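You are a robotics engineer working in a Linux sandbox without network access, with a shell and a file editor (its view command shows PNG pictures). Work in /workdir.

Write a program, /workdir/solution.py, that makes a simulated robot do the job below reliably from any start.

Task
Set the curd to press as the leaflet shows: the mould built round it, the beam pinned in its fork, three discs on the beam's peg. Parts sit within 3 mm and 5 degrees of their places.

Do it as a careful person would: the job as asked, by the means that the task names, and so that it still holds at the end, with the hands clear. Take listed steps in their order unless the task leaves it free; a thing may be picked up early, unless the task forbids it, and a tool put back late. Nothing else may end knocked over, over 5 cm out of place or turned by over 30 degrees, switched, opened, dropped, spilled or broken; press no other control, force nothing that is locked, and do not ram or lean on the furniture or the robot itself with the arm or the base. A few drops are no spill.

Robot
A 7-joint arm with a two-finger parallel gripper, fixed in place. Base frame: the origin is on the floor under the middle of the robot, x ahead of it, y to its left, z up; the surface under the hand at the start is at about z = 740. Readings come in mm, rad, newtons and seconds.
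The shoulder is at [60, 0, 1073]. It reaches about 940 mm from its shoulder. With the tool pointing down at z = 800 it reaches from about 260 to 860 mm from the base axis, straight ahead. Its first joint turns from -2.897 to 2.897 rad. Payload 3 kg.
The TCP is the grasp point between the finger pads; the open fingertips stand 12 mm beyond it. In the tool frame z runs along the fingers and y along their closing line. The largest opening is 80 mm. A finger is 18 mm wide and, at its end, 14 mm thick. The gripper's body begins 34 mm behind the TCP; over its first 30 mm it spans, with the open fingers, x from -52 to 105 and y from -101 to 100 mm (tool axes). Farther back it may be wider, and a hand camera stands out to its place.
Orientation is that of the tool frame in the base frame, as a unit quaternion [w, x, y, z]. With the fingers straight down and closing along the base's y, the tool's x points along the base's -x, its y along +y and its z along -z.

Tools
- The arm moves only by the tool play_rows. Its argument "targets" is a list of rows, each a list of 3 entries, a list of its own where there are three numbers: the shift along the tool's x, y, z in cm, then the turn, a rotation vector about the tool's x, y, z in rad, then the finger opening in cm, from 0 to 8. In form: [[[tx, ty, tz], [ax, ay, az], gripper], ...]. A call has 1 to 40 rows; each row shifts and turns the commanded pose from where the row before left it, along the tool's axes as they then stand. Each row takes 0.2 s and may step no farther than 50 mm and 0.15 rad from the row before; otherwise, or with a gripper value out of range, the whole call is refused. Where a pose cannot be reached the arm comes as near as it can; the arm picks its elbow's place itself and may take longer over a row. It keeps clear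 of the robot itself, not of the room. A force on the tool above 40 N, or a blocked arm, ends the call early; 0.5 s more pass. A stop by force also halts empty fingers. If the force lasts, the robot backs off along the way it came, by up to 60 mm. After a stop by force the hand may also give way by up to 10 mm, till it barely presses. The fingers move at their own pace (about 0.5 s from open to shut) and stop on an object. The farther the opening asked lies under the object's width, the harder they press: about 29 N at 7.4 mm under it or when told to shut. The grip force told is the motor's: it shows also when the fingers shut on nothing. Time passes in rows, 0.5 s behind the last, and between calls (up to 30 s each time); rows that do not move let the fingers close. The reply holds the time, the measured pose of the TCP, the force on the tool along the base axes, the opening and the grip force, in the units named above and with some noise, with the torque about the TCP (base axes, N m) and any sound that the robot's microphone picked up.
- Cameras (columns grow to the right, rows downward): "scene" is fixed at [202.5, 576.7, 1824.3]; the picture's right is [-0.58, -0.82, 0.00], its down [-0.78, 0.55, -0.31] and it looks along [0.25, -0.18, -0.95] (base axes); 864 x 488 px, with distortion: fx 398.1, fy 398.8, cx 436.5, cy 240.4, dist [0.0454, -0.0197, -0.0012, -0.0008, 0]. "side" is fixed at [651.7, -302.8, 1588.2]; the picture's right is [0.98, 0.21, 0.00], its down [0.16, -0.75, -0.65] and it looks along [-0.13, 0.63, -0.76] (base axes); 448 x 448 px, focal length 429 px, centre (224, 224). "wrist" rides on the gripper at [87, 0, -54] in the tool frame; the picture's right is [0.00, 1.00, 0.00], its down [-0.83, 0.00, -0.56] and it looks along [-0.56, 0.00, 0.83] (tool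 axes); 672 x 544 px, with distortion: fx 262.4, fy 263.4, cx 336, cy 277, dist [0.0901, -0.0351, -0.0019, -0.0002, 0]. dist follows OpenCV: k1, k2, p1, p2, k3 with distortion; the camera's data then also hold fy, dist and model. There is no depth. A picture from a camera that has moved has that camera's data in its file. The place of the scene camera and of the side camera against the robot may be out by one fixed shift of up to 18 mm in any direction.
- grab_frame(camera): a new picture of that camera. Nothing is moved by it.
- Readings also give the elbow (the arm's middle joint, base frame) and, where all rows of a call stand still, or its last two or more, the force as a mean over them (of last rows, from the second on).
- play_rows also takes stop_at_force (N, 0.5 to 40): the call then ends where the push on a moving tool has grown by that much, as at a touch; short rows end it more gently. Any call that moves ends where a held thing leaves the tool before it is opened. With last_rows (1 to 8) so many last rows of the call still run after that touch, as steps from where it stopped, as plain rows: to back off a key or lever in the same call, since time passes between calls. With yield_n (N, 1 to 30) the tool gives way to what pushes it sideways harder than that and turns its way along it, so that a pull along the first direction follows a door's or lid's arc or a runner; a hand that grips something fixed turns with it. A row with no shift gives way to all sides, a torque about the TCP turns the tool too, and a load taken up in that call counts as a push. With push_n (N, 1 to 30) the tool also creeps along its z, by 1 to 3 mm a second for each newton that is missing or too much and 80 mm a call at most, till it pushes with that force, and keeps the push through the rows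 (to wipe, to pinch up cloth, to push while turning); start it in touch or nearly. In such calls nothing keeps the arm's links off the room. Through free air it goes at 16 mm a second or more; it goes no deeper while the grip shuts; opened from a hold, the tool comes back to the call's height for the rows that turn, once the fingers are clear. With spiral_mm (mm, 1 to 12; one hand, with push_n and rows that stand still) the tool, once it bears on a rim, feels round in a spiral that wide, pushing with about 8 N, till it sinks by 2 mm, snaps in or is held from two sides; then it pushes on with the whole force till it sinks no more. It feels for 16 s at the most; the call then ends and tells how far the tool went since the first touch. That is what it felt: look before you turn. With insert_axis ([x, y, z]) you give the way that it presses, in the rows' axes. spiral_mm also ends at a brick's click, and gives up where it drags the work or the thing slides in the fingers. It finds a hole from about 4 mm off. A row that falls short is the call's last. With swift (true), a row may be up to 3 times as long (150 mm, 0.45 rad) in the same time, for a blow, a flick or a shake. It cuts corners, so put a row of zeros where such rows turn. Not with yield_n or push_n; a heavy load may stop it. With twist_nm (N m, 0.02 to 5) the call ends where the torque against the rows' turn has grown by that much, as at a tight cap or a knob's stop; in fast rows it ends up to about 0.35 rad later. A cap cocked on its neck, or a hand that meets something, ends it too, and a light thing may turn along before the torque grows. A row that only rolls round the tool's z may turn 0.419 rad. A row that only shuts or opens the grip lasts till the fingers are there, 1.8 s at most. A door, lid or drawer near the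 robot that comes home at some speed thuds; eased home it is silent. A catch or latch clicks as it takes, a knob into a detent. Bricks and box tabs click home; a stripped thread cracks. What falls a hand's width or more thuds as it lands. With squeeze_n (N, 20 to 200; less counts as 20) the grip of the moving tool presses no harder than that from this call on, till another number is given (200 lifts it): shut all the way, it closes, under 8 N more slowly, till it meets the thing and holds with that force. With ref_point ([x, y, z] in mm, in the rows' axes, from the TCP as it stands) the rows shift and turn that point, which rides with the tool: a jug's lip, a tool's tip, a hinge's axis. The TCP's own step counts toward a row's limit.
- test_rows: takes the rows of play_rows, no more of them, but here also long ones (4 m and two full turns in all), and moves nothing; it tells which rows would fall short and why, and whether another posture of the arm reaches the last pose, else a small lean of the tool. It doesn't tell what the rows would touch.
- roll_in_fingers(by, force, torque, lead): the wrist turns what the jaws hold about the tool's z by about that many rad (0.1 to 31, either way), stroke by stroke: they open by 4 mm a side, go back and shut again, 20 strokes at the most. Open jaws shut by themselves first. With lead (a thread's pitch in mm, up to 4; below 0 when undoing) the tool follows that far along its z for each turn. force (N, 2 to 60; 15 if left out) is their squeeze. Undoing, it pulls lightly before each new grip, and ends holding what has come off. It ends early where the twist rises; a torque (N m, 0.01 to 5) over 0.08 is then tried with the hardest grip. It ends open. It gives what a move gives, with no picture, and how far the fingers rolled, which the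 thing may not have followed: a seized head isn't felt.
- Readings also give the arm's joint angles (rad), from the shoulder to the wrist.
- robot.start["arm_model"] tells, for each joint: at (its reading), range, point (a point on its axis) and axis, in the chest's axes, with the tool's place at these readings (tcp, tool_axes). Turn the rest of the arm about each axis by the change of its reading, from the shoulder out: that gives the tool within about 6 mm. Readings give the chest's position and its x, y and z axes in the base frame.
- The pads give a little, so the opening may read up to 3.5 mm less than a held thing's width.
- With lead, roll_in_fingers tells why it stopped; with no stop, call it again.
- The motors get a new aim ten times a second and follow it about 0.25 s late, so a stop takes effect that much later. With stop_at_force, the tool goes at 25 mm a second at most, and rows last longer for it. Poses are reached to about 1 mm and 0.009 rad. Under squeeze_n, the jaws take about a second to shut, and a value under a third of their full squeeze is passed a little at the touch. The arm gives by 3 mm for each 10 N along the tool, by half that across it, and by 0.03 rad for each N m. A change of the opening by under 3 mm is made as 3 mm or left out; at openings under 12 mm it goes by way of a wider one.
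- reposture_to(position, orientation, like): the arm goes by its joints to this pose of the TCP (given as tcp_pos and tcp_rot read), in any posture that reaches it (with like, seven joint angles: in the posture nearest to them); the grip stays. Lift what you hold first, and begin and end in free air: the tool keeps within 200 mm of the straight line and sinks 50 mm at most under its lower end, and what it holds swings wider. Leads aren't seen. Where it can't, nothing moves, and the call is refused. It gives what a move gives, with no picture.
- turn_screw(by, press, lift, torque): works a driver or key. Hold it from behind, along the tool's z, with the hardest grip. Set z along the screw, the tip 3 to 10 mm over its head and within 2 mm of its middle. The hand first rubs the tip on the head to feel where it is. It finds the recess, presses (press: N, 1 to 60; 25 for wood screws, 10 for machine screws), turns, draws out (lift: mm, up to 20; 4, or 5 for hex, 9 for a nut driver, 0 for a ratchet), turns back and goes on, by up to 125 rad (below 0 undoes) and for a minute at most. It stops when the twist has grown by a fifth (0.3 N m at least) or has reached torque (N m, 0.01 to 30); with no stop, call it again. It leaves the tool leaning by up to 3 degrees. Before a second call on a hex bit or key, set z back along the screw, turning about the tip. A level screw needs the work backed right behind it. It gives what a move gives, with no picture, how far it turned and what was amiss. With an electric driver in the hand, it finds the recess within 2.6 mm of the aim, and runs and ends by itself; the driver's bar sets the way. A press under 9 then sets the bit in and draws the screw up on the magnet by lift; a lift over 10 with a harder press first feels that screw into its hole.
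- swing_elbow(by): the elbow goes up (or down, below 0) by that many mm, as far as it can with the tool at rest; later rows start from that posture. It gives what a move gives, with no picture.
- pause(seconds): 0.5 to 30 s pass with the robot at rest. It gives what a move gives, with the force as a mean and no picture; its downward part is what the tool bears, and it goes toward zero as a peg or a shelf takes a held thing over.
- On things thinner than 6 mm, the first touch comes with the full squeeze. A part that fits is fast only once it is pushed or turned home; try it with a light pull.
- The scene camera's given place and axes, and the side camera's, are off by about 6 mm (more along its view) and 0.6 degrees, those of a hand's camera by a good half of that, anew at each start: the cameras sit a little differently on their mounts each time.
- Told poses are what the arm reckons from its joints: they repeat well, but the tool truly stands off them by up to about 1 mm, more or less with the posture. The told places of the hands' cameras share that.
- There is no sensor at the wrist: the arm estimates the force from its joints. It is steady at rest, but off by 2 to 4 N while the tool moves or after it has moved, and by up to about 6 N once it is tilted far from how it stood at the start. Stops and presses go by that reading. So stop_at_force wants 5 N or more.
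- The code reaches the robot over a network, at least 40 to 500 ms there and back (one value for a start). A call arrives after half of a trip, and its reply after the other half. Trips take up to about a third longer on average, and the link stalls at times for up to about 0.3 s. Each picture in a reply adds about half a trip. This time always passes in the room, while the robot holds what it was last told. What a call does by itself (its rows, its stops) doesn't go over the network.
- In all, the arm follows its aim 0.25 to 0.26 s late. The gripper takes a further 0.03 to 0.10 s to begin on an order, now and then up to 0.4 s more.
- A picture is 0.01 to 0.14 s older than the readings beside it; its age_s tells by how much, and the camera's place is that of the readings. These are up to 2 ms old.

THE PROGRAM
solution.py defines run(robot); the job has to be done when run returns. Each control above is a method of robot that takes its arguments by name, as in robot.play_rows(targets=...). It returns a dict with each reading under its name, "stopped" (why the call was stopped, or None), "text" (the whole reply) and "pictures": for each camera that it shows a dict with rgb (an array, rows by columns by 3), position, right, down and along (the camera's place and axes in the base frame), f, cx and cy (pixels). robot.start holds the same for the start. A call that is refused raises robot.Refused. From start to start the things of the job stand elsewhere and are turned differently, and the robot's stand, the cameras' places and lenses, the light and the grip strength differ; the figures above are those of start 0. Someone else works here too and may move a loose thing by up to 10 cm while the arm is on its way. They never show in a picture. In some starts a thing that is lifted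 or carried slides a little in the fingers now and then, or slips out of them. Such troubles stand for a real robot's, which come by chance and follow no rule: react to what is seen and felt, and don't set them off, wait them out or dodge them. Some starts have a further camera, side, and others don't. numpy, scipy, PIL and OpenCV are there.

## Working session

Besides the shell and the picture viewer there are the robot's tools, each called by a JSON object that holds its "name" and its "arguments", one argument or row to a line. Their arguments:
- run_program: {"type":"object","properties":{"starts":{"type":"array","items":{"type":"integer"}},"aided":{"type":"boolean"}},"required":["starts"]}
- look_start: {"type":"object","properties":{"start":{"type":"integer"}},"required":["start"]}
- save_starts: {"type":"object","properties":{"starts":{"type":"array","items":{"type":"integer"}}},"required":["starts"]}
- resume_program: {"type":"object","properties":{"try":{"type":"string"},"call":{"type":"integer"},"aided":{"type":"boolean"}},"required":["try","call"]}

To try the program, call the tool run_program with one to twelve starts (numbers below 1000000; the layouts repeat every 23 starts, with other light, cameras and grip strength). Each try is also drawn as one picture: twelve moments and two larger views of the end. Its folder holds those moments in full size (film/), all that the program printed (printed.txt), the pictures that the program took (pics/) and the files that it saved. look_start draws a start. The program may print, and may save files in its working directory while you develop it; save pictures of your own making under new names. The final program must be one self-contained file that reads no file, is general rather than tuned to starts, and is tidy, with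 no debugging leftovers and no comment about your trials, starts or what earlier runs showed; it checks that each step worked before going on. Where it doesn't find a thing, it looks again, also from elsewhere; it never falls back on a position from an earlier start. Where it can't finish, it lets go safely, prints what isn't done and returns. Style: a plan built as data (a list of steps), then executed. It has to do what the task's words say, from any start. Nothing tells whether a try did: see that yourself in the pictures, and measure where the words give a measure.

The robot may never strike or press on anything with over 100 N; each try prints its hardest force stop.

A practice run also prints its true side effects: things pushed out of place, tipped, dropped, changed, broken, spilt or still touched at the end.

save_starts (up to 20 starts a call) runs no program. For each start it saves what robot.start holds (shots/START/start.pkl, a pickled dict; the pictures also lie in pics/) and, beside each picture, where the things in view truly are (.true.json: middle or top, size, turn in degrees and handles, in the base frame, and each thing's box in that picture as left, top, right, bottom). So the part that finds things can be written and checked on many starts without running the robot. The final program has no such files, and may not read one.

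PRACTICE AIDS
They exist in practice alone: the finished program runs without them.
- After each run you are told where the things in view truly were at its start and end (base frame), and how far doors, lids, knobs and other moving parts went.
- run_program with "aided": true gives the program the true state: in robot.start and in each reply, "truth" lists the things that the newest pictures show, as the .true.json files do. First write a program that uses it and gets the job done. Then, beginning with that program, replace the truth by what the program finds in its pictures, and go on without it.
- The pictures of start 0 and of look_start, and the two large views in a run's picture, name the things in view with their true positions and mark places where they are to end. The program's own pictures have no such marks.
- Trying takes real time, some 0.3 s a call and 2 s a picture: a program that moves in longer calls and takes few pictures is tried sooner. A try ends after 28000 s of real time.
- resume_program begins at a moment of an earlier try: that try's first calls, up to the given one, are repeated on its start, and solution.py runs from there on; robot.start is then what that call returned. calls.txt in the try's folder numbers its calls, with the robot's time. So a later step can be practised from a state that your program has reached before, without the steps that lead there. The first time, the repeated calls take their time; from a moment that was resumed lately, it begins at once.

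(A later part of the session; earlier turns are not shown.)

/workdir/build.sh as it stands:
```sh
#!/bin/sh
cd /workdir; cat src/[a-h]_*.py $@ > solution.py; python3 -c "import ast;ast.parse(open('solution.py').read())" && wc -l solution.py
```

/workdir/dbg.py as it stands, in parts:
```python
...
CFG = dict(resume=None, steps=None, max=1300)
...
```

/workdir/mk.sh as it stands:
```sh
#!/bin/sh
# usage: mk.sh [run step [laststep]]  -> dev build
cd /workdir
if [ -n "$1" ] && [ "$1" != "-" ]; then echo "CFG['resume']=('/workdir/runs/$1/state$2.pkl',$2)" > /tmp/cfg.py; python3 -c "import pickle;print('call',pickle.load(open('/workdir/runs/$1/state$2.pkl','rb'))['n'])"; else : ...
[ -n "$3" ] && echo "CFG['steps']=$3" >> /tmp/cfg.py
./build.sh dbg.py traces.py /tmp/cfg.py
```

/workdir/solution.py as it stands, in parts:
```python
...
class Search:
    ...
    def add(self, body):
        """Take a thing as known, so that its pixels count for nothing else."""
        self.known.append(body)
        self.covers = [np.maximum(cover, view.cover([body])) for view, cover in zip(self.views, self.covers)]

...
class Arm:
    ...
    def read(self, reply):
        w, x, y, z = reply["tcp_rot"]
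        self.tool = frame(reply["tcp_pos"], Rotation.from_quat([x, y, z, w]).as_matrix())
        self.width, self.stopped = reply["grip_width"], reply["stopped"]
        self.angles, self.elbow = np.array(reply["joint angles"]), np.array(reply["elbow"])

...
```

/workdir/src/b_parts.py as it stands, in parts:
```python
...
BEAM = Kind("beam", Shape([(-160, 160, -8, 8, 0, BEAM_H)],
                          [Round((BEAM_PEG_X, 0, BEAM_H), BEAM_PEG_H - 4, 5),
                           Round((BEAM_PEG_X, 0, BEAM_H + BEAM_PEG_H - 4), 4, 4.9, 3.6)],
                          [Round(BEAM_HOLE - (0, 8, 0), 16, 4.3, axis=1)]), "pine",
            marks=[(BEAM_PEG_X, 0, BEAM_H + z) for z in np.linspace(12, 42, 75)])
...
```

```bash
cd /workdir && sed -n 1,300p src/h_job.py
```

```text
# ---------------------------------------------------------------- the plan


class Leg:
    """A stretch of a part's way in, which ends `height` mm before the part's place. Along x and y, the side by
    the fingers is dipped by `dip` (rad) and the part is shifted toward that side by `shift`. Where a rim is in
    the way, spots `grid` mm apart are tried. A `snug` leg may end at a touch, which later legs allow for.
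    A `truing` leg draws the thing under the part back to where that belongs."""

    def __init__(self, height, grid=(9, 9), dip=(0, 0), shift=(0, 0), snug=False, truing=False, force=6.0):
        self.height, self.grid, self.snug, self.truing, self.force = height, grid, snug, truing, force
        self.dip, self.shift = np.array(dip), np.array(shift)

    def spots(self):
        """Where to try after a touch: the same spot, as the force reading is rough, and then round it."""
        steps = [np.arange(-int(3.3 / step), int(3.3 / step) + 1) * step for step in self.grid]
        spots = sorted(np.stack(np.meshgrid(*steps), -1).reshape(-1, 2), key=np.linalg.norm)
        return spots[:5] + spots[:21]


class Step:
    """Bring a part of a kind to the pose `at` in the frame of the built thing of the kind `base`.
    It comes in against the z of `axes` from `rim` mm away, by its legs. `play` marks the shifts and turns
    by which it can sit off its place, and `tolerance` is how far it may (mm)."""

    def __init__(self, text, kind, base, at, rim, legs, axes=UPRIGHT, play=(1, 1, 0, 0, 0, 1), tolerance=2.3):
        self.text, self.kind, self.base, self.at, self.rim, self.legs = text, kind, base, at, rim, legs
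        self.axes, self.play, self.tolerance = axes, play, tolerance

    def place(self, bodies):
        return built_from(self.base, bodies)[0].pose @ self.at

    def drift(self, bodies):
        """How far a place on the beam has swung aside with the beam."""
        base = built_from(self.base, bodies)[0]
        return ((base.pose - base.goal) @ self.at)[:3, 3] * (1, 1, 0) * (self.base is BEAM)


def corner_first(height, dip, level, grid):
    """Legs that dip one corner into an opening, slide it to the opening's corner and level the part there."""
    return [Leg(height, (2, 2), dip, (-2, -2)), Leg(height, dip=dip, shift=(1.2, 1.2), snug=True),
            Leg(level, grid, shift=(1.2, 1.2)), Leg(HOME, grid)]


HOME = -3.5
END_FIRST = [Leg(7, (2.5, 0.5), (0.09, 0), (-1.8, 0)), Leg(7, dip=(0.09, 0), shift=(2.5, 0), snug=True),
             Leg(2.9, (0.6, 9), shift=(2.5, 0)), Leg(HOME, (0.6, 9), shift=(2.1, 0))]
SLOT_BY_SLOT = [Leg(50, (9, 0.55), (0.06, 0), (2, 0)), Leg(37, (9, 0.4), (0.06, 0)), Leg(22, (0.5, 9), (0.06, 0)),
                Leg(18, (0.5, 9)), Leg(HOME, (0.5, 0.5))]
PLAN = [
    Step("beaker into its recess", BEAKER, PRESS, flat(0, RECESS_Y, RECESS_Z), 8, [Leg(HOME, (1.6, 1.6))]),
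    Step("drain board onto the plinth", DRAIN, PRESS, flat(0, 0, PLINTH_Z), 16,
         corner_first(10.5, (0.06, 0.08), 2, (1.1, 1.1))),
    *(Step(f"short board into the {side} groove", SHORT, DRAIN, flat(x, 0, GROOVE_Z, np.pi / 2), 21, END_FIRST,
           play=0) for side, x in (("inner", -GROOVE_X), ("outer", GROOVE_X))),
    Step("curd between the boards", CURD, DRAIN, flat(0, 0, FLOOR_Z), 60, [Leg(HOME, (1.5, 9))]),
    *(Step(f"long board onto the {side} slots", LONG, DRAIN, flat(0, y, FLOOR_Z), 62, SLOT_BY_SLOT, play=0)
      for side, y in (("far", SLOT_Y), ("near", -SLOT_Y))),
    Step("pressing board onto the curd", LID, DRAIN, flat(0, 0, FLOOR_Z + CURD_H), 22,
         corner_first(17.5, (0.075, 0.12), 10, (1.0, 1.0))),
    Step("pressing peg into its socket", PEG, LID, flat(0, 0, LID_H - SPIGOT_H), 13, [Leg(HOME, (1.4, 1.4))],
         play=0),
    Step("beam into the fork", BEAM, PRESS, frame(HINGE - BEAM_HOLE), 31, [Leg(20, (9, 0.7)), Leg(-1)], tolerance=1.7),
    Step("hinge pin through fork and beam", PIN, PRESS, frame(HINGE - FORK_HALF * Y), PIN_SHANK,
         [Leg(22, (1.5, 1.5), force=12), Leg(-5, force=26)], axes=frame(rot=np.pi / 2 * X), play=0),
    *(Step(f"disc {i + 1} onto the beam's peg", DISC, BEAM, flat(BEAM_PEG_X, 0, BEAM_H + i * DISC_H),
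           BEAM_PEG_H - i * DISC_H, [Leg(9, (1.5, 1.5)), Leg(HOME, (1.5, 1.5), truing=True)],
           play=(1, 1, 1, 0, 0, 0), tolerance=2.5) for i in range(3)),
]
PARK = Step("onto the table", None, PRESS, UPRIGHT, 6, [Leg(HOME, snug=True)] * 2)


# ---------------------------------------------------------------- carrying it out

GENTLE = (BEAKER, CURD)
AWKWARD = 4.0
TRIES = 10
PLAIN = 0.95
IN_HAND = (0.4, 0.4, 0.4, 0.004, 0.004, 0.004)
CREPT = (1.5, 0.4, 1.5, 0.004, 0.01, 0.004)
SWUNG = (1.5, 0.4, 1.5, 0.004, 0.03, 0.004)
SPUN = (0.7, 0.7, 1.5, 0.004, 0.004, 0.1)
SLID = (4.0, 0.5, 4.0, 0.004, 0.08, 0.004)
TURNS = np.linspace(-0.72, 0.72, 25)
IN_PLACE = (3.0, 3.0, 2.0, 0.03, 0.03, 0.04)
TIPS = [frame(3 * UP, 0.05 * axis) for axis in (X, -X, Y, -Y)] + [frame(7 * UP)]


def lie_of(body):
    """The index of the lie that a part is nearest to."""
    return int(np.argmax([max(T[2, :3] @ lie[2, :3] for T in alike(body.kind, body.pose)) for lie in LIES[body.kind]]))


def hold_score(kind, pose, view, slack=1.5):
    """How well a view confirms a held part's pose, mostly by the edges that a slide between the pads would shift."""
    share, count = support(kind.shape, pose, [view], [], slack + 1.5 * (kind is CURD), upright=0.6, longest=6)
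    return share * count / (count + 8) + 0.3 * colour_share(kind, pose, [view], [])[0]


def slid(pose, tool, sag, turn=0.0, aside=0.0):
    """The pose of a held part when it has sagged, swung and shifted between the pads."""
    return shifted(tool @ frame(rot=turn * Y) @ inv(tool) @ pose, aside * unit(np.cross(tool[:3, 1], UP)) - sag * UP)


def near_fits(kind, pose, view):
    """Fits of a held part that has crept a little, or spun about its round handle."""
    def fit(start, spread, axes=view.tool, prior=None):
        return refine(kind.shape, start, [view], [], spread, (4, 3, 2, 2), axes, prior)

    fits = [fit(shifted(pose, by * view.pose[:3, 1]), CREPT, prior=pose) for by in (-3.6, -2.4, -1.2, 0, 1.2, 2.4)]
    fits += [fit(slid(pose, view.tool, sag), CREPT) for sag in (2, 4, 6, 8)]
    fits += [fit(slid(pose, view.tool, *way), SWUNG) for way in product((0, 3), (-0.1, -0.05, 0.05, 0.1))]
    if kind is LID:
        fits += [fit(pose @ flat(0, 0, -sag, spin), SPUN, pose) for sag in (0, 3, 6) for spin in TURNS[6:-6]]
    return fits


def far_fits(kind, pose, view):
    """Fits of a held part that has slid a long way."""
    starts = [slid(pose, view.tool, *way) for way in product(range(-3, 28, 3), TURNS, (0, -4, 4))]
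    starts = sorted(starts, key=lambda T: -hold_score(kind, T, view, 4))[:12]
    return [refine(kind.shape, T, [view], [], SLID, axes=view.tool) for T in starts]


def seat_in_hand(kind, pose, view, searches, plain):
    """(score, pose) of a held part, searched for until its score is plain. The less it has moved, the likelier."""
    def worth(fit):
        shift = apply(fit - pose, kind.shape.centre)
        moved = np.hypot(np.linalg.norm(shift[:2]), max(shift[2], -0.4 * shift[2]))
        moved += 40 * np.linalg.norm(offset(fit, pose)[3:])
        return hold_score(kind, fit, view) - min(0.025 * moved, 0.12 + 0.005 * moved)

    best = refine(kind.shape, pose, [view], [], IN_HAND, (3, 2, 2), view.tool)
    for search in searches:
        if hold_score(kind, best, view) < plain:
            best = max([best] + search(kind, pose, view), key=worth)
    return hold_score(kind, best, view), best


def sits(body, pose, tolerance, turn):
    """Whether a pose is within a tolerance (mm) and a turn (rad) of a part's goal."""
    spot = BEAM_HOLE if body.kind is BEAM else body.shape.centre
    miss = (apply(pose, spot) - apply(body.goal, spot)) * (1, 1, 0.7)
    return np.linalg.norm(miss) < tolerance and np.linalg.norm(offset(pose, body.goal)[3:]) < turn


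class Job:
    """Carries out steps. `part` is the thing being reached for, `origin` where it was taken from,
    and `glance` the last view of it in the hand with how plain that was."""

    def __init__(self, robot):
        self.room, self.part, self.origin, self.glance = Room(robot), None, None, None
        self.arm, self.planner = self.room.arm, self.room.planner

    # ---- choosing what to do

    def undone(self, steps):
        return [step for step in steps if all(body.built is not step for body in self.room.bodies)]

    def direct(self, step, bodies):
        """The part and the move that take a step most easily; the move has no grip if none does."""
        goal, options = step.place(bodies), []
        run_up = (goal @ step.axes)[:3, 2] * step.rim * (step.axes is not UPRIGHT)
        for body in bodies:
            if body.kind is step.kind and not body.built:
                limit = min((move.cost for _, move in options), default=np.inf)
                move = self.planner.transfer(body.kind, body.pose, [goal], without(bodies, body), run_up, limit)
                options.append((body, move))
        if not options:
            raise Trouble(f"the {step.kind.name} is not to be seen")
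        return min(options, key=lambda option: (option[1].grip is None, option[1].cost))

    def parking(self, body, lie):
        """Poses on free parts of the table in which a part can wait."""
        bodies = self.room.others(body)
        bodies += [Body(BEAM, bodies[0].pose @ frame(HINGE - BEAM_HOLE))]
        radius = np.linalg.norm(apply(lie, body.shape.points - body.shape.centre)[:, :2] - lie[:2, 3], axis=1).max()
        centred = shifted(lie, -apply(lie, body.shape.centre) * (1, 1, 0))
        turns = np.linspace(0, 2 * np.pi, 1 if body.kind.round and abs(lie[2, 2]) > 0.99 else 12, endpoint=False)
        needed, count = (20, 40) if body.kind is BEAM and lie_of(body) else (radius, 3)
        spots = self.room.free_spots(needed, count, bodies, body.middle)
        poses = [flat(*spot, turn) @ centred for spot, turn in product(spots, turns)]
        return [T for T in poses if all(gap(body.shape, T, *other, 8) > 6 for other in bodies)
                and all(self.room.on_table(corner, -30) for corner in apply(T, body.shape.bounds))]

    def detour(self, body, limit=np.inf):
        """The best move of a part to a handy place on the table: turned toward upright, or ready for that turn."""
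        kind, lie = body.kind, lie_of(body)
        transfer = partial(self.planner.transfer, kind, bodies=self.room.others(body), limit=limit,
                           grips=GRIPS[kind] + RIGHTING.get(kind, []) * bool(lie))
        places = [self.parking(body, earlier) for earlier in LIES[kind][:max(lie, 1)]]

        def turn(source):
            if kind is BEAM and lie:
                return transfer(source, [source @ inv(LIES[BEAM][lie])], grips=BY_THE_PEG)
            return next((move for move in map(partial(transfer, source), places) if move.grip), Move())

        move = turn(body.pose)
        if move.grip or lie == 0:
            return move
        ready = (T for T in self.parking(body, LIES[kind][lie]) if turn(T).grip)
        return transfer(body.pose, list(islice(ready, 6)))

    def in_the_way(self):
        """Parts that the growing press would make hard to get at, with how hard."""
        future = {Body(body.kind, body.pose, body.built): body for body in self.room.bodies}
        bodies, hard = list(future), []
        for step in PLAN:
            body, move = self.direct(step, bodies)
            if move.cost > AWKWARD:
                hard.append((future[body], move.cost))
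            bodies = without(bodies, body) + [Body(body.kind, step.place(bodies), step)]
        return hard

    # ---- handling

    def measure(self, body, views):
        """Fit a loose part anew, provided that the newest picture still shows it there or cannot show it."""
        others = self.room.others(body)
        if support(body.shape, body.pose, views[-1:], others)[1] < 20:
            return
        score, pose = best_fit(body.kind, beside(body.pose, 4), views[-1:], others)
        if score < 0.45:
            raise Trouble(f"the {body.kind.name} is not where it was")
        same = [view for view in views if evidence(body.kind, pose, [view], others) > 0.7 * score]
        body.pose = refine(body.shape, pose, same, others, reaches=(3, 2, 2), prior=body.pose)

    def reach(self, body, tool, opening):
        """Look at a part from above and go down to a tool pose at it; tells where that pose has turned out to be."""
        room, arm, views = self.room, self.arm, []
        self.part, hold = body, inv(body.pose) @ tool
        P = apply(body.pose, body.shape.points) - tool[:3, 3]
        over = P[np.linalg.norm(P[:, :2], axis=1) < 55, 2].max(initial=-4) + 24
        room.travel(raised(tool, over + 60))
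        arm.grip(opening)
        for height in (over + 60, over):
            arm.move(raised(body.pose @ hold, height), within=2.0)
            views.append(room.look())
            self.measure(body, views)
        target = body.pose @ hold
        arm.move(raised(target, over - 6))
        if not any(arm.feel(target, 3.0, pace=3.0, force=7.0) for _ in range(3)):
            raise Trouble(f"the fingers met something beside the {body.kind.name}")
        return target

    def take(self, body, move):
        """Grip a part and draw it out."""
        room, arm = self.room, self.arm
        body.pose = self.origin = move.source
        target = self.reach(body, move.pick, move.opening)
        arm.grip(0, squeeze_n=20 if body.kind in GENTLE else 200)
        if not move.grip.width - 4 < arm.width < move.grip.width + 3:
            raise Trouble(f"the fingers did not get the {body.kind.name}")
        room.held, body.holder, body.built, arm.held_width = body, None, None, arm.width
        room.in_hand = frame((inv(arm.tool) @ target)[:3, 3] * (1, 0, 1)) @ inv(move.grip.pose)
        self.part, self.glance = None, (None, 1.0)
        self.draw_out()

    def draw_out(self):
        """Free the held part: the pin comes out of the fork along its axis, all else upward."""
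        room, arm = self.room, self.arm
        pose, hinge = arm.tool @ room.in_hand, room.bodies[0].pose @ frame(HINGE)
        if room.held.kind is PIN and distance(pose, hinge) < FORK_HALF + PIN_SHANK + 3:
            arm.move(shifted(arm.aim, -(PIN_SHANK + 8) * hinge[:3, 1]), pace=3, within=3.0)
        arm.move(raised(arm.aim, 20), pace=5, within=3.0)

    def fetch(self, body):
        """Carry a part out of a corner with the fingers askew on it; tells whether there was a way."""
        room, arm = self.room, self.arm
        move = self.planner.clasp(body, self.parking(body, LIES[body.kind][lie_of(body)]), room.others(body))
        if move.grip:
            body.pose = self.origin = move.source
            self.reach(body, move.pick, move.opening)
            arm.grip(0, squeeze_n=20)
            room.held, room.in_hand, body.holder = body, inv(move.grip.pose), None
            arm.held_width = min(grip.width for grip in GRIPS[body.kind])
            self.draw_out()
            room.travel(raised(move.goal @ move.grip.pose, 20))
            self.leave(body)
        return bool(move.grip)

    def leave(self, body):
        """Lower a loosely held part onto the table, and see how it has come to lie."""
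        self.arm.feel(raised(self.arm.aim, -25), 0, pace=2.0)
        self.let_go()
        self.find_again(body)

    def slide(self, body):
        """Slide a part that cannot be gripped to where it can, with the shut fingertips behind it or on top of it."""
        room, arm, self.part = self.room, self.arm, body
        tool, on_top, shift = self.planner.slide(body, room.others(body), lambda pose: room.on_table(pose[:3, 3], 40))
        if tool is None:
            raise Trouble(f"there is no way to grip the {body.kind.name}")
        start = self.reach(body, raised(tool, 2 * on_top), 0)
        if on_top:
            arm.feel(raised(start, -10), 0, force=5.0)
            start = raised(arm.tool, -3.5)
            arm.play([start] * 2)
        arm.play(straight(start, shifted(start, shift), 4), stop_at_force=14 if on_top else 8)
        body.pose = shifted(body.pose, (arm.tool - start)[:3, 3] * (1, 1, 0))
```

```bash
cd /workdir && sed -n 300,560p src/h_job.py; cat prank.py /tmp/drops.py dbg.py
```

```text
        body.pose = shifted(body.pose, (arm.tool - start)[:3, 3] * (1, 1, 0))
        self.rise()
        self.find_again(body)

    def find_again(self, body):
        self.part = None
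        self.room.lose(body)
        self.room.find_lost()

    def check_hand(self, view, plain=PLAIN):
        """See how the part sits between the fingers; tells whether that is plain, or as plain as it gets."""
        room, body, (before, clarity) = self.room, self.room.held, self.glance
        score, pose = seat_in_hand(body.kind, body.pose, view, [near_fits], plain)
        if score < plain and before:
            score, pose = seat_in_hand(body.kind, body.pose, Still([before, view]), [near_fits, far_fits], plain)
        body.pose, room.in_hand, self.glance = pose, inv(view.tool) @ pose, (view, score)
        return score > min(plain, clarity - 0.1)

    def carry(self, target):
        """Take the held part to above a tool pose, with a look at it before and after the way across."""
        room, arm = self.room, self.arm
        for end in (lambda: arm.aim, target):
            room.travel(self.planner.clear_above(end(), *room.setting()))
            for _ in range(3):
                if self.check_hand(room.look()):
                    break
                arm.move(raised(arm.aim, 20), within=3.0)

    def set_down(self, step, entry, goal):
        """Bring the held part before its place, line it up by sight, and feel it in."""
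        room, arm, seat, taken = self.room, self.arm, inv(entry) @ goal, self.room.in_hand
        sides = np.where((seat @ inv(room.in_hand))[:2, 3] >= 0, 1, -1)

        def tool_at(leg, height, aside):
            dip = sides * leg.dip
            motion = frame((*(sides * leg.shift + aside), height), (-dip[1], dip[0], 0))
            return inv(room.skew) @ entry @ motion @ seat @ inv(room.in_hand)

        def position():
            return (inv(entry) @ room.skew @ arm.tool @ room.in_hand @ inv(seat))[:3, 3]

        def go_in():
            aside = np.zeros(2)
            for leg in step.legs:
                near = 1.8 - min(leg.height, 0)
                aside = aside - leg.truing * step.drift(room.bodies) @ entry[:3, :2]
                spots, centre, depth = [], aside, np.inf
                while not arm.feel(tool_at(leg, leg.height, aside), 0.5 if leg.snug else near, force=leg.force):
                    if leg.snug:
                        aside = np.where(leg.shift, position()[:2] - sides * leg.shift, aside)
                        break
                    if position()[2] < depth - 2.5:
                        spots, centre, depth = leg.spots(), aside, position()[2]
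                    if not spots:
                        return leg is step.legs[-1] and position()[2] < min(10, step.rim - 4)
                    aside, above = centre + spots.pop(0), position()[2] + 2.5
                    arm.follow([shifted(arm.aim, 2.5 * entry[:3, 2]), tool_at(leg, above, aside)])
            return True

        def before_place(height):
            moved = np.linalg.norm(offset(room.in_hand, taken) * (1, 1, 1, 60, 60, 60)) > 4
            tool = goal @ inv(room.in_hand)
            if moved and np.isinf(self.planner.cost(tool, arm.width + PLAY, room.others(room.held))):
                raise Trouble(f"the {room.held.kind.name} has slid too far in the fingers")
            return tool_at(step.legs[0], step.rim + height, (0, 0))

        room.skew = np.eye(4)
        self.carry(lambda: raised(before_place(10), 20))
        for enough in (PLAIN, np.inf, np.inf):
            for height in (10, 25, 8, 25, 8):
                arm.move(before_place(height), pace=10)
                view = room.look()
                plain = self.check_hand(view if step is PARK else room.anchor(view, step.base), enough)
                if plain and distance(arm.tool, before_place(height)) < 1.5:
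                    break
            arm.move(before_place(4), within=0.6)
            if go_in():
                return
            arm.move(shifted(arm.aim, (step.rim + 25 - position()[2]) * entry[:3, 2]), pace=3, within=3.0)
            self.glance = (room.look(), 1.0)
        raise Trouble(f"the {room.held.kind.name} does not go in")

    def let_go(self):
        room, arm, body = self.room, self.arm, self.room.held
        body.pose, room.held, self.part = room.skew @ arm.tool @ room.in_hand, None, body
        arm.grip(arm.width + 2 * PLAY + 1)
        self.rise()
        self.part = None

    def rise(self):
        """Take the empty hand up until it has room to open, and open it."""
        arm, setting = self.arm, (80, self.room.bodies)
        top = self.planner.clear_above(raised(arm.aim, 30), *setting)
        if self.planner.free(top, *setting) or not self.planner.free(arm.aim, *setting):
            arm.follow(straight(arm.aim, top, 7))
        arm.grip(80)

    def park(self, goal):
        self.set_down(PARK, flat(*goal[:2, 3], TABLE_Z), goal)
        self.room.held.parked = True
        self.let_go()

    def put_aside(self, body, limit=np.inf):
        """Bring a part to where it is easier to take; tells whether there was a way within the limit."""
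        move = self.detour(body, limit)
        if move.grip in BY_THE_PEG:  # Lifted by its peg, the beam would swing round, so it is rolled where it lies.
            self.take(body, move)
            self.arm.follow(straight(self.arm.aim, raised(move.goal @ move.grip.pose, 20), 10))
            self.leave(body)
        elif move.grip:
            self.take(body, move)
            self.park(move.goal)
        elif np.isinf(limit) and not (body.kind in ROLLING and self.fetch(body)):
            self.slide(body)
        return bool(move.grip) or np.isinf(limit)

    # ---- checking

    def judge(self, body, views):
        """Fit a part near its goal: whether it is to be seen there at all, and its pose."""
        others = self.room.others(body)
        if body.built:
            share, count = support(body.shape, body.pose, views, others, 2.0)
            if count < 100 or share > 0.75:
                return True, body.pose
        starts = beside(body.goal, 3)[:5] + [body.pose] + [body.goal @ tip for tip in TIPS]
        score, pose = best_fit(body.kind, starts, views, others, IN_PLACE)
        if body.built and overlap(body.kind, pose, others) > 0.2:
            score, pose = evidence(body.kind, body.pose, views, others), body.pose
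        return score > (0.2 if body.built else 0.5), pose

    def inspect(self, step, body):
        """See that a part has come to sit in its place, and that what was built before still does."""
        room, middle = self.room, apply(body.goal, BEAM_HOLE if body.kind is BEAM else body.shape.centre)
        doubtful = dict.fromkeys([part for part in room.bodies[1:] if part.built] + [body])
        base = PRESS if step.base is BEAM else step.base
        views = [room.anchor(room.look(), base)]
        for turns in ((1.5, 0), (-1.3, 2.9)):
            views += [room.anchor(view, base) for view in room.look_at(middle, turns, 190, (0.7, 0.45, 0.9, 0.2))]
            room.follow_lever(views)
            for part in list(doubtful):
                seen, pose = doubtful[part] = self.judge(part, views)
                if seen and part.built and sits(part, pose, part.built.tolerance + 1, 0.08):
                    del doubtful[part]
                elif seen and part is body and sits(part, pose, step.tolerance, 0.06):
                    del doubtful[part]
                    body.pose = nudged(body.goal, offset(pose, body.goal) * step.play)
                    body.built, room.bodies = step, room.others(body) + [body]
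            if not doubtful:
                return
        for part, (seen, pose) in doubtful.items():
            part.built, part.pose = None, pose
            if not seen:
                room.lose(part)
        room.find_lost()

    # ---- going through the plan

    def attempt(self, step):
        """Take a step, or do what has to come before it."""
        room, goal = self.room, step.place(self.room.bodies)
        body, move = self.direct(step, room.bodies)
        loose = [part for part in room.bodies if part.kind in GRIPS and part.built not in PLAN[:PLAN.index(step)]]
        over = [part for part in without(loose, body) if lies_over(part, body.shape, goal) or lies_over(part, *body)]
        if over:
            later = [part for part in loose if part.built]
            over += [part for part in loose if any(lies_over(part, *lower) for lower in over)]
            self.put_aside(later[-1] if later else max(over, key=lambda part: part.middle[2]))
            return
        awkward = not move.grip or move.cost > AWKWARD + 2 and not body.parked
        if awkward and self.put_aside(body, move.cost - 2):
            return
        self.take(body, move)
        self.set_down(step, goal @ step.axes, move.goal)
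        self.let_go()
        body.goal = shifted(move.goal, -step.drift(room.bodies))
        self.inspect(step, body)

    def advance(self, steps):
        """Work on the first of the steps that is not done; tells whether all are."""
        for step in self.undone(steps)[:1]:
            self.attempt(step)
        return not self.undone(steps)

    def make_way(self):
        """Move aside the parts that would be hard to get at later; tells whether none is left to move."""
        hard = [(body, cost) for body, cost in self.in_the_way() if not body.holder]
        stuck = [body for body, cost in hard if not self.put_aside(body, min(cost - 1.5, 50)) and np.isinf(cost)]
        for body in stuck:
            self.put_aside(body)
        return all(np.isfinite(cost) for _, cost in hard)

    def put_down(self):
        """Set the held part on the table: upright if the hand can do that, else turned as it is, else back."""
        room, body = self.room, self.room.held
        self.draw_out()
        grip, as_it_is = Grip(inv(room.in_hand), self.arm.width, 0), frame(rot=(self.arm.tool @ room.in_hand)[:3, :3])
        lies = (*LIES[body.kind], raised(as_it_is, -lowest(body.shape, as_it_is)))
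        for drop, lie in product((0, 8, 20), lies):
            goals = [raised(goal, drop) for goal in self.parking(body, lie)]
            cost, goal = self.planner.put(body.kind, grip, goals, room.others(body))
            if np.isfinite(cost):
                return self.park(goal)
        self.park(self.origin)

    def free_hand(self):
        """Put down what is still held, and take the hand clear."""
        room, arm = self.room, self.arm
        if room.held and arm.width > arm.held_width - 3.5:
            return self.put_down()
        if room.held:
            self.part, room.held.pose, room.held = room.held, arm.tool @ room.in_hand, None
        arm.grip(arm.opening or (arm.width > 3) * (arm.width + 2 * PLAY))
        self.rise()

    def recover(self):
        """After trouble: free the hand, find again what may have been moved, and see that the press is unharmed."""
        room = self.room
        self.free_hand()
        if self.part:
            holder = self.part.holder
            moved = holder and evidence(holder.kind, holder.pose, [room.look()], room.others(holder)) < 0.3
            self.find_again(holder if moved else self.part)
        else:
            room.find_lost()
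        for body in [body for body in room.bodies[1:] if body.built][-1:]:
            self.inspect(body.built, body)

    def insist(self, action, *args):
        """Repeat an action until it says that it is done, recovering from troubles; else tells what is wrong."""
        reason, troubled = "it does not come to sit right", False
        for _ in range(TRIES):
            try:
                if troubled:
                    self.recover()
                troubled = False
                if action(*args):
                    return None
            except (Trouble, self.room.robot.Refused) as trouble:
                reason, troubled = str(trouble), True
        with suppress(Trouble, self.room.robot.Refused):
            self.free_hand()
        return reason


def run(robot):
    job = Job(robot)
    reason = job.insist(job.room.survey)
    if not reason:
        job.insist(job.make_way)
    for count in range(len(PLAN)):
        reason = reason or job.insist(job.advance, PLAN[:count + 1])
    if reason:
        print(f"Stopped: {reason}. Not done: " + "; ".join(step.text for step in job.undone(PLAN)) + ".")
    else:
        print("The curd is set to press.")


# dev only: deliberate drops. DROPS: start -> {step: rows after the grip}
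DROPS = {}
START = int(os.getcwd().split('start')[-1]) if 'start' in os.getcwd() else -1
_play, ROWS = Arm.play, [0]
def play(self, poses, **options):
    todo = DROPS.get(START, {})
    if not (JOB and JOB[0].room.held and self.held_width and CUR[0] in todo and not options): ROWS[0] = 0; return _play(self, poses, **options)
    left = todo[CUR[0]] - ROWS[0]; ROWS[0] += len(poses)
    if left >= len(poses): return _play(self, poses, **options)
    del todo[CUR[0]]
    if left > 0: _play(self, poses[:left])
    held = self.held_width; log(' DROP', JOB[0].room.held.kind.name, pT(self.tool)); EVENTS.append('%d:DROP' % CUR[0])
    self.held_width, self.opening = 0.0, min(80, held + 14)
    _play(self, (poses[left:] + poses[-1:] * 3)[:3]); self.opening = 0.0; self.held_width = held
    return _play(self, [self.aim] * 4)
Arm.play = play
DROPS.update({242:{1:10,9:10},243:{1:14,9:16},244:{1:20,9:9},245:{2:10,9:20},246:{1:8,9:12},247:{5:16,9:8},248:{9:24,11:12},249:{9:14,10:10},250:{9:18,12:20},251:{7:20,9:11},252:{4:20,9:15}})


# ======================= dev only
import pickle, os, sys, traceback, time
np.set_printoptions(suppress=True, linewidth=200, precision=2)
CFG = dict(resume=None, steps=None, max=1300)
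KINDS = {k.name: k for k in (PRESS, BEAKER, DRAIN, SHORT, LONG, CURD, LID, PEG, BEAM, PIN, DISC, RACK, REST, LEAFLET)}
LOG = open('log.txt', 'w'); QS = []
def log(*a): print(*a, file=LOG, flush=True)
def p6(v): return '(%.1f %.1f %.1f | %.1f %.1f %.1f)' % (*v[:3], *np.degrees(v[3:]))
def pT(T): return '[%.1f %.1f %.1f yaw %.1f tilt %.1f]' % (*T[:3, 3], np.degrees(yaw_of(T)), np.degrees(np.arccos(np.clip(abs(T[2, 2]), 0, 1))))
class Proxy:
    def __init__(s, r, start, n=0): s.r, s.start, s.n, s.Refused, s.last, s.pics = r, start, n, r.Refused, r.start, 0
    seen, truth = [], []
    def watch(s, rep):
        T = s.truth = rep.get('truth') or []
        for t in T['things'] if isinstance(T, dict) else T:
            key = (t['name'], t['centre'], t['yaw'], t['tilt'])
            if not any(k[0] == key[0] and np.abs(np.subtract(k[1], key[1])).max() < 1.5 for k in s.seen):
                s.seen.append(key)
                if s.n > 50: log('    TRUTH', *key)
    def __getattr__(s, name):
        def call(**k):
            try: rep = getattr(s.r, name)(**k)
            except s.r.Refused as e:
                s.n += 1; log('   #%d %s REFUSED %s' % (s.n, name, e)); raise
            s.n += 1
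            if s.n > CFG['max']: raise KeyError('too many calls')
            if 'tcp_pos' in rep: s.last = rep
            o = {a: (np.round(b, 2).tolist() if a == 'insert_axis' else b) for a, b in k.items() if a != 'targets'}
            if name == 'grab_frame': s.pics += 1; log('   #%d picture %d' % (s.n, s.pics)); s.watch(rep)
            elif 'tcp_pos' in rep:
                extra = {a: b for a, b in rep.items() if a not in ('t', 'tcp_pos', 'tcp_rot', 'force', 'moment', 'grip_width', 'grasp_force', 'joint angles', 'elbow', 'chest position', 'chest axes', 'pictures', 'text', 'truth', 'mean force', "joints allow a turn about the tool's z of") and b}
                log('   #%d t%.0f %s %s %s -> %s F%s w%.1f g%.0f %s' % (s.n, rep.get('t', 0), name[:4], len(k.get('targets', [])), o or '', np.array(rep['tcp_pos']), np.array(rep['force']), rep['grip_width'], rep['grasp_force'], str(extra.get('stopped') or extra).replace('the commanded pose', 'cp').replace('the force on the tool', 'F').replace("changed by as much as was asked; cp now lies on the row's line, as far along as the tool got", '')[:330] if extra else ''))
                q = np.array(rep['joint angles']); QS.append((s.n, name, q, rep['tcp_pos'], rep['tcp_rot'], rep['elbow']))
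                if JOB:
                    A = JOB[0].arm; w, x, y, z = rep['tcp_rot']; p = A.linkage.posture(frame(rep['tcp_pos'], Rotation.from_quat([x, y, z, w]).as_matrix()))
                    if p is None or np.abs(p - q).max() > 0.3 or name != 'play_rows': log('   # Q', q, 'planned', p)
            return rep
        return call
def trace(cls, name, after=None):
    f = getattr(cls, name)
    def g(self, *a, **k):
        log(' >' + name, *[x.kind.name if isinstance(x, Body) else x.name if isinstance(x, Kind) else '' for x in a])
        r = f(self, *a, **k)
        if after: log(' <' + name, after(self, r, *a))
        return r
    setattr(cls, name, g)
def enc(R, k, v):
    if k == 'holder': return R.bodies.index(v) if v in R.bodies else None
    if k == 'built' and v in PLAN: return ('step', PLAN.index(v))
    return v
def dump(job, name):
    R = job.room; pickle.dump(QS, open('qs.pkl', 'wb'))
    pickle.dump(dict(bodies=[(b.kind.name, {k: enc(R, k, v) for k, v in vars(b).items() if k not in ('kind', 'shape')}) for b in R.bodies], rim=R.rim, biases=R.biases, mount=R.mount, table=R.table, n=R.robot.n,
                     start={k: v for k, v in R.robot.start.items() if k != 'truth'}), open(name, 'wb'))
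def load(robot, f):
    d = pickle.load(open(f, 'rb'))
    job = Job(Proxy(robot, d['start'], d['n'])); R = job.room
    for n, v in d['bodies']:
        b = Body(KINDS[n], v['pose']); vars(b).update(v); R.bodies.append(b)
        if isinstance(b.built, tuple): b.built = PLAN[b.built[1]]
    for b in R.bodies: b.holder = None if b.holder is None else R.bodies[b.holder]
    R.biases = d.get('biases', []); R.mount, R.table, R.rim = d['mount'], d['table'], d['rim']; R.arm.read(robot.start); R.arm.aim = R.arm.tool; R.arm.opening = min(80, R.arm.width)
    return job
def inB(R, T): return inv(R.bodies[0].pose) @ T
```

```bash
cd /workdir && ./build.sh && awk 'length>120' solution.py | head; python3 -m pyflakes solution.py 2>&1 | head; python3 - <<'E'
import ast,re
src=open('solution.py').read()
t=ast.parse(src)
names=set()
for n in ast.walk(t):
    if isinstance(n,(ast.FunctionDef,ast.ClassDef)): names.add(n.name)
for n in t.body:
    if isinstance(n,ast.Assign):
        for x in ast.walk(n):
            if isinstance(x,ast.Name) and isinstance(x.ctx,ast.Store): names.add(x.id)
    if isinstance(n,(ast.Import,ast.ImportFrom)):
        for a in n.names: names.add(a.asname or a.name)
print([n for n in names if len(re.findall(r'\b'+re.escape(n)+r'\b',src))<2])
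E
sed -n 85,125p src/b_parts.py; ls runs | tail -30; cat traces.py; df -h /workdir | tail -1
```

```text
2210 solution.py
python3.13: No module named pyflakes
['__iter__']
def lowest(shape, pose):
    return (shape.points @ pose[2, :3]).min() + pose[2, 3]


def lying(kind, *turns):
    """The kind's poses on a level surface at height 0 when it is turned by each of the rotation vectors (degrees)."""
    return [raised(T, -lowest(kind.shape, T)) for T in (frame(rot=np.radians(turn)) for turn in turns)]


# How each part can come to rest. From each of these ways, one turn in the hand leads to an earlier one.
UPRIGHT = np.eye(4)
LIES = {
    BEAKER: [UPRIGHT, *lying(BEAKER, (0, 84.5, 0), (0, 180, 0))],
    DRAIN: [UPRIGHT, *lying(DRAIN, (-90, 0, 0), (180, 0, 0))],
    SHORT: [UPRIGHT, *lying(SHORT, (0, 90, 0), (90, 0, 0))],
    LONG: [UPRIGHT, *lying(LONG, (0, 90, 0), (90, 0, 0))],
    CURD: [UPRIGHT, *lying(CURD, (0, 90, 0), (90, 0, 0))],
    LID: [UPRIGHT, *lying(LID, (0, 90, 0), (0, 180, 0))],
    PEG: [UPRIGHT, *lying(PEG, (0, 90, 0), (0, 180, 0))],
    BEAM: [UPRIGHT, *lying(BEAM, (90, 0, 0), (-90, 0, 0))],
    PIN: lying(PIN, (-7.6, 0, 0), (90, 0, 0)),
    DISC: [UPRIGHT, *lying(DISC, (0, 90, 0))],
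}


class Body:
    """A thing in the room with its believed pose. `built` is the step that has brought it to its `goal`,
    `holder` the thing that it stands in, and `parked` tells that it has been put aside."""

    def __init__(self, kind, pose, built=None, holder=None):
        self.kind, self.shape, self.pose, self.goal = kind, kind.shape, pose, pose
        self.built, self.holder, self.parked = built, holder, False

    def __iter__(self):
        return iter((self.shape, self.pose))

    @property
    def middle(self):
        return apply(self.pose, self.shape.centre)


030_start93
030_start95
030_start97
030_start98
030_start99
031_start230
031_start231
031_start232
031_start233
031_start234
031_start235
031_start236
031_start237
031_start238
031_start239
031_start240
031_start241
033_start237
033_start242
033_start243
033_start244
033_start245
033_start246
033_start247
033_start248
033_start249
033_start250
033_start251
033_start252
x70
def mv(m): return 'none' if not m.grip else 'cost %.1f grip %s lean %.0f open %.1f' % (m.cost, m.grip.pose[:3, 3], np.degrees(np.arcsin(m.pick[2, 0])), m.opening)
_d = Job.direct
def d_(self, step, bodies):
    r = _d(self, step, bodies)
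    if bodies is self.room.bodies: log(' direct', mv(r[1]))
    return r
Job.direct = d_
trace(Job, 'detour', lambda j, r, b, *a: '%s %s %s' % (b.kind.name, mv(r), r.grip and pT(r.goal)))
trace(Job, 'in_the_way', lambda j, r: [(b.kind.name, round(c, 1)) for b, c in r])
trace(Job, 'measure', lambda j, r, b, v: '%s ev %.2f' % (pT(b.pose), evidence(b.kind, b.pose, v[-1:], j.room.others(b))))
trace(Planner, 'clasp', lambda s, r, *a: mv(r)); trace(Job, 'take'); trace(Job, 'set_down'); trace(Job, 'let_go'); trace(Job, 'slide'); trace(Job, 'put_down')
trace(Room, 'find', lambda R, r, *a: '%s %s' % (r, pT(R.bodies[-1].pose)))
trace(Search, 'fallen', lambda s, r, k, p: '%.2f %s' % (r[0], r[1] is not None and pT(r[1])))
trace(Planner, 'slide', lambda s, r, *a: r[0] is not None and '%s top %s %s' % (pT(r[0]), r[1], r[2]))
_ch = Job.check_hand
def ch(self, view, *a):
    R = self.room; before = R.in_hand; had = self.glance[0]
    view.pic = R.robot.pics
    note('hand', self, R.held, skew=R.skew, glance=had and getattr(had, 'pic', R.robot.pics - 1)); r = _ch(self, view, *a)
    d = offset(R.in_hand, before)
    log(' check_hand %s %.2f still %.2f change %s skew@tool %s' % (r, hold_score(R.held.kind, R.held.pose, view), self.glance[1], p6(d), p6(offset(R.skew @ self.arm.tool, self.arm.tool))))
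    if np.linalg.norm(d * (1, 1, 1, 60, 60, 60)) > 3: EVENTS.append('%d:slid %.0f/%.0f' % (CUR[0], np.linalg.norm(d[:3]), np.degrees(np.linalg.norm(d[3:]))))
    return r
Job.check_hand = ch
_feel = Arm.feel
def feel(self, target, near, **k):
    r = _feel(self, target, near, **k); R = JOB[0].room
    if R.held: T = inB(R, R.skew @ self.tool @ R.in_hand); log('  feel', r, 'part', pT(T))
    return r
Arm.feel = feel
def t_init(self, text):
    Exception.__init__(self, text); log(' TROUBLE', text); EVENTS.append('%d:%s' % (CUR[0], text[:40]))
Trouble.__init__ = t_init
trace(Job, 'recover'); trace(Arm, 'reposture'); trace(Room, 'follow_lever', lambda R, r, v: R.lever() and pT(inB(R, R.lever()[0].pose)))
_rp = Arm.reposture
def rp(self, T): EVENTS.append('%d:reposture' % CUR[0]); return _rp(self, T)
Arm.reposture = rp
CUR, DATA = [-1], []
def note(what, job, body, **more):
    R = job.room; T = R.robot.truth
    DATA.append(dict(what=what, step=CUR[0], pic=R.robot.pics, body=R.bodies.index(body), bodies=[(b.kind.name, b.pose, bool(b.built)) for b in R.bodies], mount=R.mount, table=R.table, in_hand=R.in_hand, width=job.arm.width, truth=T, **more))
    pickle.dump(DATA, open('data.pkl', 'wb'))
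_in = Job.inspect
def ins(self, step, body):
    note('inspect', self, body, goal=body.goal); was = [b for b in self.room.bodies if b.built] + [body]; r = _in(self, step, body)
    for b in was:
        if not b.built: EVENTS.append('%d:unbuilt %s' % (CUR[0], b.kind.name))
    return r
Job.inspect = ins
_j = Job.judge
def judge(self, body, views):
    r = _j(self, body, views)
    if r[1] is not body.pose: log('  judge', body.kind.name, bool(body.built), r[0], 'ev %.2f' % evidence(body.kind, r[1], views, self.room.others(body)), 'miss', p6(offset(r[1], body.goal)), 'views', len(views))
    return r
Job.judge = judge
trace(Job, 'inspect', lambda j, r, st, b: 'built %s' % bool(b.built))
JOB, EVENTS = [], []
def run(robot):
    i, reason = -1, None
    try:
        if CFG['resume']: job = load(robot, CFG['resume'][0]); first = CFG['resume'][1]; JOB.append(job)
        else:
            job = Job(Proxy(robot, robot.start)); JOB.append(job); reason = job.insist(job.room.survey); first = -1
            log('SURVEY', [(b.kind.name[:5]) for b in job.room.bodies], 'lost', [l[0].name for l in job.room.lost])
        if CFG.get('recover'): job.recover()
        if first < 0: dump(job, 'state-1.pkl'); job.insist(job.make_way)
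        for i, step in enumerate(PLAN):
            if i < first or (CFG['steps'] and i >= CFG['steps']): continue
            CUR[0] = i; dump(job, 'state%d.pkl' % i); log('STEP', i, step.text, 'after call', job.room.robot.n)
            reason = job.insist(job.advance, PLAN[:i + 1])
            if reason: break
        dump(job, 'state14.pkl')
        print('STOPPED %d %s' % (i, reason) if reason else 'DONE', EVENTS[:12]); log('STOPPED' if reason else 'DONE', reason, EVENTS)
    except Exception:
        log(traceback.format_exc()); print('FAILED step', i, EVENTS[:6], traceback.format_exc()[-160:]); log('FAILED', i, EVENTS)
/dev/vda        252G   13G   69G  16% /
```

```bash
cd /workdir && ./mk.sh 033_start243 9 && ./mk.sh 033_start246 9 && grep -n "DROP\|STEP 9" runs/033_start243/log.txt runs/033_start246/log.txt; ls runs/033_start243 | head -40; ls runs | grep -i "resum\|_from\|_r" | head; ls runs | sed 's/_start.*//' | sort -u | tr '\n' ' '
```

```text
call 404
2352 solution.py
call 569
2352 solution.py
runs/033_start243/log.txt:109: DROP drain board [319.7 640.1 856.9 yaw 56.8 tilt 8.0]
runs/033_start243/log.txt:756:STEP 9 beam into the fork after call 404
runs/033_start243/log.txt:789: DROP beam [229.5 336.0 876.0 yaw 140.0 tilt 8.1]
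runs/033_start243/log.txt:1430:STOPPED the beam is not to be seen ['1:DROP', '1:it slipped out of the fingers', '5:slid 3/0', '8:it slipped out of the fingers', '8:it slipped out of the fingers', '9:DROP', '9:it slipped out of the fingers', '9:reposture', '9:reposture', '9:reposture', '9:the beam is not where it was', '9:the beam is not to be seen', '9:the beam is not to be seen', '9:the beam is not to be seen', '9:the beam is not to be seen', '9:the beam is not to be seen', '9:the beam is not to be seen']
runs/033_start246/log.txt:338: DROP drain board [342.5 740.6 819.4 yaw -1.7 tilt 7.9]
runs/033_start246/log.txt:996:STEP 9 beam into the fork after call 569
runs/033_start246/log.txt:1015: DROP beam [289.1 427.7 851.0 yaw 180.0 tilt 0.1]
runs/033_start246/log.txt:1692:STOPPED the beam is not to be seen ['0:it slipped out of the fingers', '0:it slipped out of the fingers', '0:the beaker is not where it was', '1:DROP', '1:it slipped out of the fingers', '6:it slipped out of the fingers', '7:slid 1/4', '8:the pressing peg is not where it was', '9:DROP', '9:it slipped out of the fingers', '9:the beam is not to be seen', '9:it slipped out of the fingers', '9:the beam is not to be seen', '9:the beam is not to be seen', '9:the beam is not to be seen', '9:the beam is not to be seen', '9:the beam is not to be seen', '9:slid 18/17']
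calls.txt
data.pkl
film
film.png
log.txt
pics
printed.txt
qs.pkl
solution.py
state-1.pkl
state0.pkl
state1.pkl
state14.pkl
state2.pkl
state3.pkl
state4.pkl
state5.pkl
state6.pkl
state7.pkl
state8.pkl
state9.pkl
003 004 005 006 007 008 009 010 011 012 013 014 015 016 017 018 019 020 021 022 023 024 025 026 027 028 029 030 031 033 x70 
```

```bash
cd /workdir && sed -n 786,830p runs/033_start243/log.txt | cut -c1-220; echo; sed -n 1012,1050p runs/033_start246/log.txt | cut -c1-220; tail -30 dbg.py | head -5
```

```text
 check_hand True 1.08 still 1.08 change (-0.0 -0.1 0.0 | -0.0 0.0 0.0) skew@tool (0.0 0.0 0.0 | 0.0 0.0 0.0)
   #417 t994 play 1  -> [229.5 336.  876. ] F[1.  0.6 0.5] w15.9 g35 
   # Q [ 0.36 -0.12  0.79  2.78 -0.1   0.5  -1.16] planned [ 1.12 -0.09  0.    2.77 -0.28  0.51 -1.03]
 DROP beam [229.5 336.0 876.0 yaw 140.0 tilt 8.1]
   #418 t996 play 3  -> [229.  335.4 945.4] F[0.6 0.3 0.6] w29.9 g0 {'heard': 'thud'}
   # Q [ 0.51 -0.36  0.68  2.74  0.14  0.73 -1.35] planned [ 1.14 -0.29  0.    2.74 -0.2   0.74 -1.11]
   #419 t997 play 4  -> [229.  335.5 945.3] F[0.5 0.1 0.7] w0.0 g27 
   # Q [ 0.51 -0.36  0.68  2.74  0.13  0.73 -1.35] planned [ 1.14 -0.29  0.    2.74 -0.2   0.74 -1.11]
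 TROUBLE it slipped out of the fingers
 >recover
   #420 t999 play 3  -> [229.  335.5 945.3] F[0.5 0.1 0.7] w0.0 g27 
   # Q [ 0.51 -0.36  0.68  2.74  0.13  0.73 -1.35] planned [ 1.14 -0.29  0.    2.74 -0.2   0.74 -1.11]
   #421 t1001 play 6  -> [229.  335.3 975.2] F[0.5 0.8 0.2] w0.0 g28 
   # Q [ 0.52 -0.45  0.66  2.71  0.18  0.84 -1.4 ] planned [ 1.15 -0.36  0.    2.71 -0.18  0.84 -1.13]
   #422 t1002 play 3  -> [229.  335.3 975.1] F[0.4 0.8 0.2] w79.5 g0 
   # Q [ 0.52 -0.45  0.66  2.71  0.18  0.84 -1.4 ] planned [ 1.15 -0.36  0.    2.71 -0.18  0.84 -1.13]
 >find beam  
   #423 t1007 play 18  -> [342.3 314.9 961.3] F[0.8 0.2 0.9] w79.5 g0 
   #424 picture 129
    TRUTH press beam [267.0, 252.0, 748.0] -46.0 90
   #425 t1011 play 13  -> [353.  261.1 961.1] F[ 1.1  0.5 -0.7] w79.5 g0 
   # Q [ 0.44 -0.33  0.33  2.74  0.04  0.67 -2.15] planned [ 0.75 -0.32  0.    2.74 -0.13  0.67 -2.03]
   #426 picture 130
   #427 t1014 play 14  -> [310.5 218.3 960.8] F[ 1.6 -0.5  0.2] w79.5 g0 
   # Q [ 0.33 -0.53  0.47  2.85  0.18  0.81 -1.27] planned [ 0.75 -0.48  0.    2.86 -0.13  0.81 -1.03]
   #428 t1016 swin 0 {'by': 200} -> [310.5 218.4 960.6] F[1.3 0.9 0.2] w79.5 g0 {'out of reach, approached as far as the arm can': 'row 1'}
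   # Q [ 0.46 -0.5   0.33  2.86  0.09  0.81 -1.19] planned [ 0.75 -0.48  0.    2.86 -0.13  0.81 -1.03]
   #429 picture 131
   #430 t1020 play 14  -> [252.  230.3 961.5] F[1.  0.7 0.5] w79.5 g0 
   # Q [ 0.42 -0.63  0.51  2.89  0.37  0.95 -0.28] planned [ 0.87 -0.57  0.    2.91  0.01  0.9  -0.01]
   #431 t1021 swin 0 {'by': 200} -> [252.  230.3 961.4] F[0.3 1.6 0.7] w79.5 g0 {'out of reach, approached as far as the arm can': 'row 1'}
   # Q [ 0.51 -0.61  0.41  2.9   0.29  0.93 -0.22] planned [ 0.87 -0.57  0.    2.91  0.01  0.9  -0.01]
   #432 picture 132
   #433 t1024 play 12  -> [230.9 266.8 961.4] F[0.3 0.5 0.8] w79.5 g0 
   # Q [ 0.45 -0.6   0.58  2.86  0.47  0.94  0.45] planned [ 0.97 -0.52  0.    2.88  0.08  0.86  0.74]
   #434 t1026 swin 0 {'by': 200} -> [231.  266.7 961.3] F[1.2 0.1 0.2] w79.5 g0 {'out of reach, approached as far as the arm can': 'row 1'}
   # Q [ 0.96 -0.52  0.02  2.88  0.1   0.85  0.73] planned [ 0.97 -0.52  0.    2.88  0.08  0.86  0.74]
   #435 picture 133
   #436 t1030 play 12  -> [237.5 309.8 960.8] F[1.8 0.  0.4] w79.5 g0 
   #437 picture 134
 >fallen beam 
 <fallen 0.89 [292.2 276.3 747.9 yaw -46.0 tilt 90.0]
 <find True [292.2 276.3 747.9 yaw -46.0 tilt 90.0]
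 >inspect  pressing peg
   #438 picture 135

   #579 t1538 play 6  -> [288.8 427.9 776.2] F[-0.7  0.9 -1.3] w16.1 g42 
 >set_down   
   #580 t1541 play 6  -> [289.1 427.7 851. ] F[ 0.3  1.4 -1.1] w16.1 g42 
 DROP beam [289.1 427.7 851.0 yaw 180.0 tilt 0.1]
   #581 t1542 play 3  -> [289.3 427.8 850.9] F[ 0.5  1.2 -0.7] w30.1 g0 {'heard': 'thud'}
   #582 t1544 play 4  -> [289.3 427.8 850.9] F[ 0.5  1.3 -0.7] w0.0 g32 
 TROUBLE it slipped out of the fingers
 >recover
   #583 t1546 play 3  -> [289.3 427.8 850.9] F[ 0.5  1.2 -0.7] w0.0 g33 
   #584 t1548 play 6  -> [288.7 427.6 880.8] F[-0.7  0.9 -0.4] w0.0 g32 
   #585 t1550 play 3  -> [288.7 427.7 880.8] F[-0.7  0.9 -0.4] w80.0 g0 
 >find beam  
   #586 t1555 play 21  -> [402.2 409.7 961.2] F[-0.6  0.  -0.1] w80.0 g0 
   #587 picture 193
    TRUTH press beam [322.0, 338.0, 748.0] -43.0 90
   #588 t1559 play 13  -> [413.3 356.1 961.2] F[ 0.4  1.7 -0.2] w80.0 g0 
   #589 picture 194
   #590 t1564 play 14  -> [372.9 312.1 961.4] F[ 0.5  0.6 -1. ] w80.0 g0 
   #591 picture 195
   #592 t1568 play 14  -> [314.2 322.1 961.3] F[0.3 1.  0.2] w80.0 g0 
   #593 picture 196
   #594 t1572 play 11  -> [291.3 358.7 961.4] F[ 0.  -0.2 -0.1] w80.0 g0 
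   # Q [ 0.67 -0.17  0.31  2.55  0.16  0.83  0.66] planned [ 0.98 -0.16  0.    2.55  0.09  0.83  0.71]
   #595 picture 197
   #596 t1576 play 12  -> [297.  400.2 960.9] F[ 0.4 -0.4  0.3] w80.0 g0 
   # Q [ 0.63 -0.08  0.38  2.47  0.19  0.76  1.37] planned [ 1.01 -0.08  0.    2.48  0.14  0.75  1.41]
   #597 picture 198
 >fallen beam 
 <fallen 0.36 [330.4 347.3 748.0 yaw 137.2 tilt 90.0]
   #598 t1613 play 29  -> [  75.8  588.7 1063.5] F[ 0.8 -1.   0.4] w80.0 g0 
   # Q [ 1.03  0.37  0.6   1.62 -0.18  1.51  0.13] planned [ 1.54  0.32  0.    1.62  0.    1.5  -0.  ]
   #599 t1615 swin 0 {'by': 200} -> [  75.8  588.7 1063.5] F[ 0.8 -1.   0.4] w80.0 g0 {'out of reach, approached as far as the arm can': 'row 1'}
   # Q [ 1.03  0.37  0.6   1.62 -0.18  1.51  0.13] planned [ 1.54  0.32  0.    1.62  0.    1.5  -0.  ]
   #600 picture 199
   #601 t1618 play 9  -> [ 211.9  568.8 1062.6] F[1.2 1.2 1.2] w80.0 g0 
   # Q [ 0.88  0.36  0.5   1.62 -0.15  1.51  0.11] planned [1.31 0.32 0.   1.62 0.   1.5  0.  ]
   #602 t1619 swin 0 {'by': 200} -> [ 211.8  568.8 1062.6] F[1.2 1.2 1.2] w80.0 g0 {'out of reach, approached as far as the arm can': 'row 1'}
   # Q [ 0.88  0.36  0.5   1.62 -0.15  1.51  0.11] planned [1.31 0.32 0.   1.62 0.   1.5  0.  ]
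   #603 picture 200
                    A = JOB[0].arm; w, x, y, z = rep['tcp_rot']; p = A.linkage.posture(frame(rep['tcp_pos'], Rotation.from_quat([x, y, z, w]).as_matrix()))
                    if p is None or np.abs(p - q).max() > 0.3 or name != 'play_rows': log('   # Q', q, 'planned', p)
            return rep
        return call
def trace(cls, name, after=None):
```

```bash
cd /workdir && cat > /tmp/cfg2.py <<'E'
CFG['resume']=('/workdir/runs/033_start246/state9.pkl',9); CFG['recover']=True; CFG['steps']=11
_load=load
def load(robot,f):
    job=_load(robot,f); b=[b for b in job.room.bodies if b.kind is BEAM][0]; job.part=b
    return job
E
./build.sh dbg.py traces.py /tmp/cfg2.py
```

```text
2356 solution.py
```

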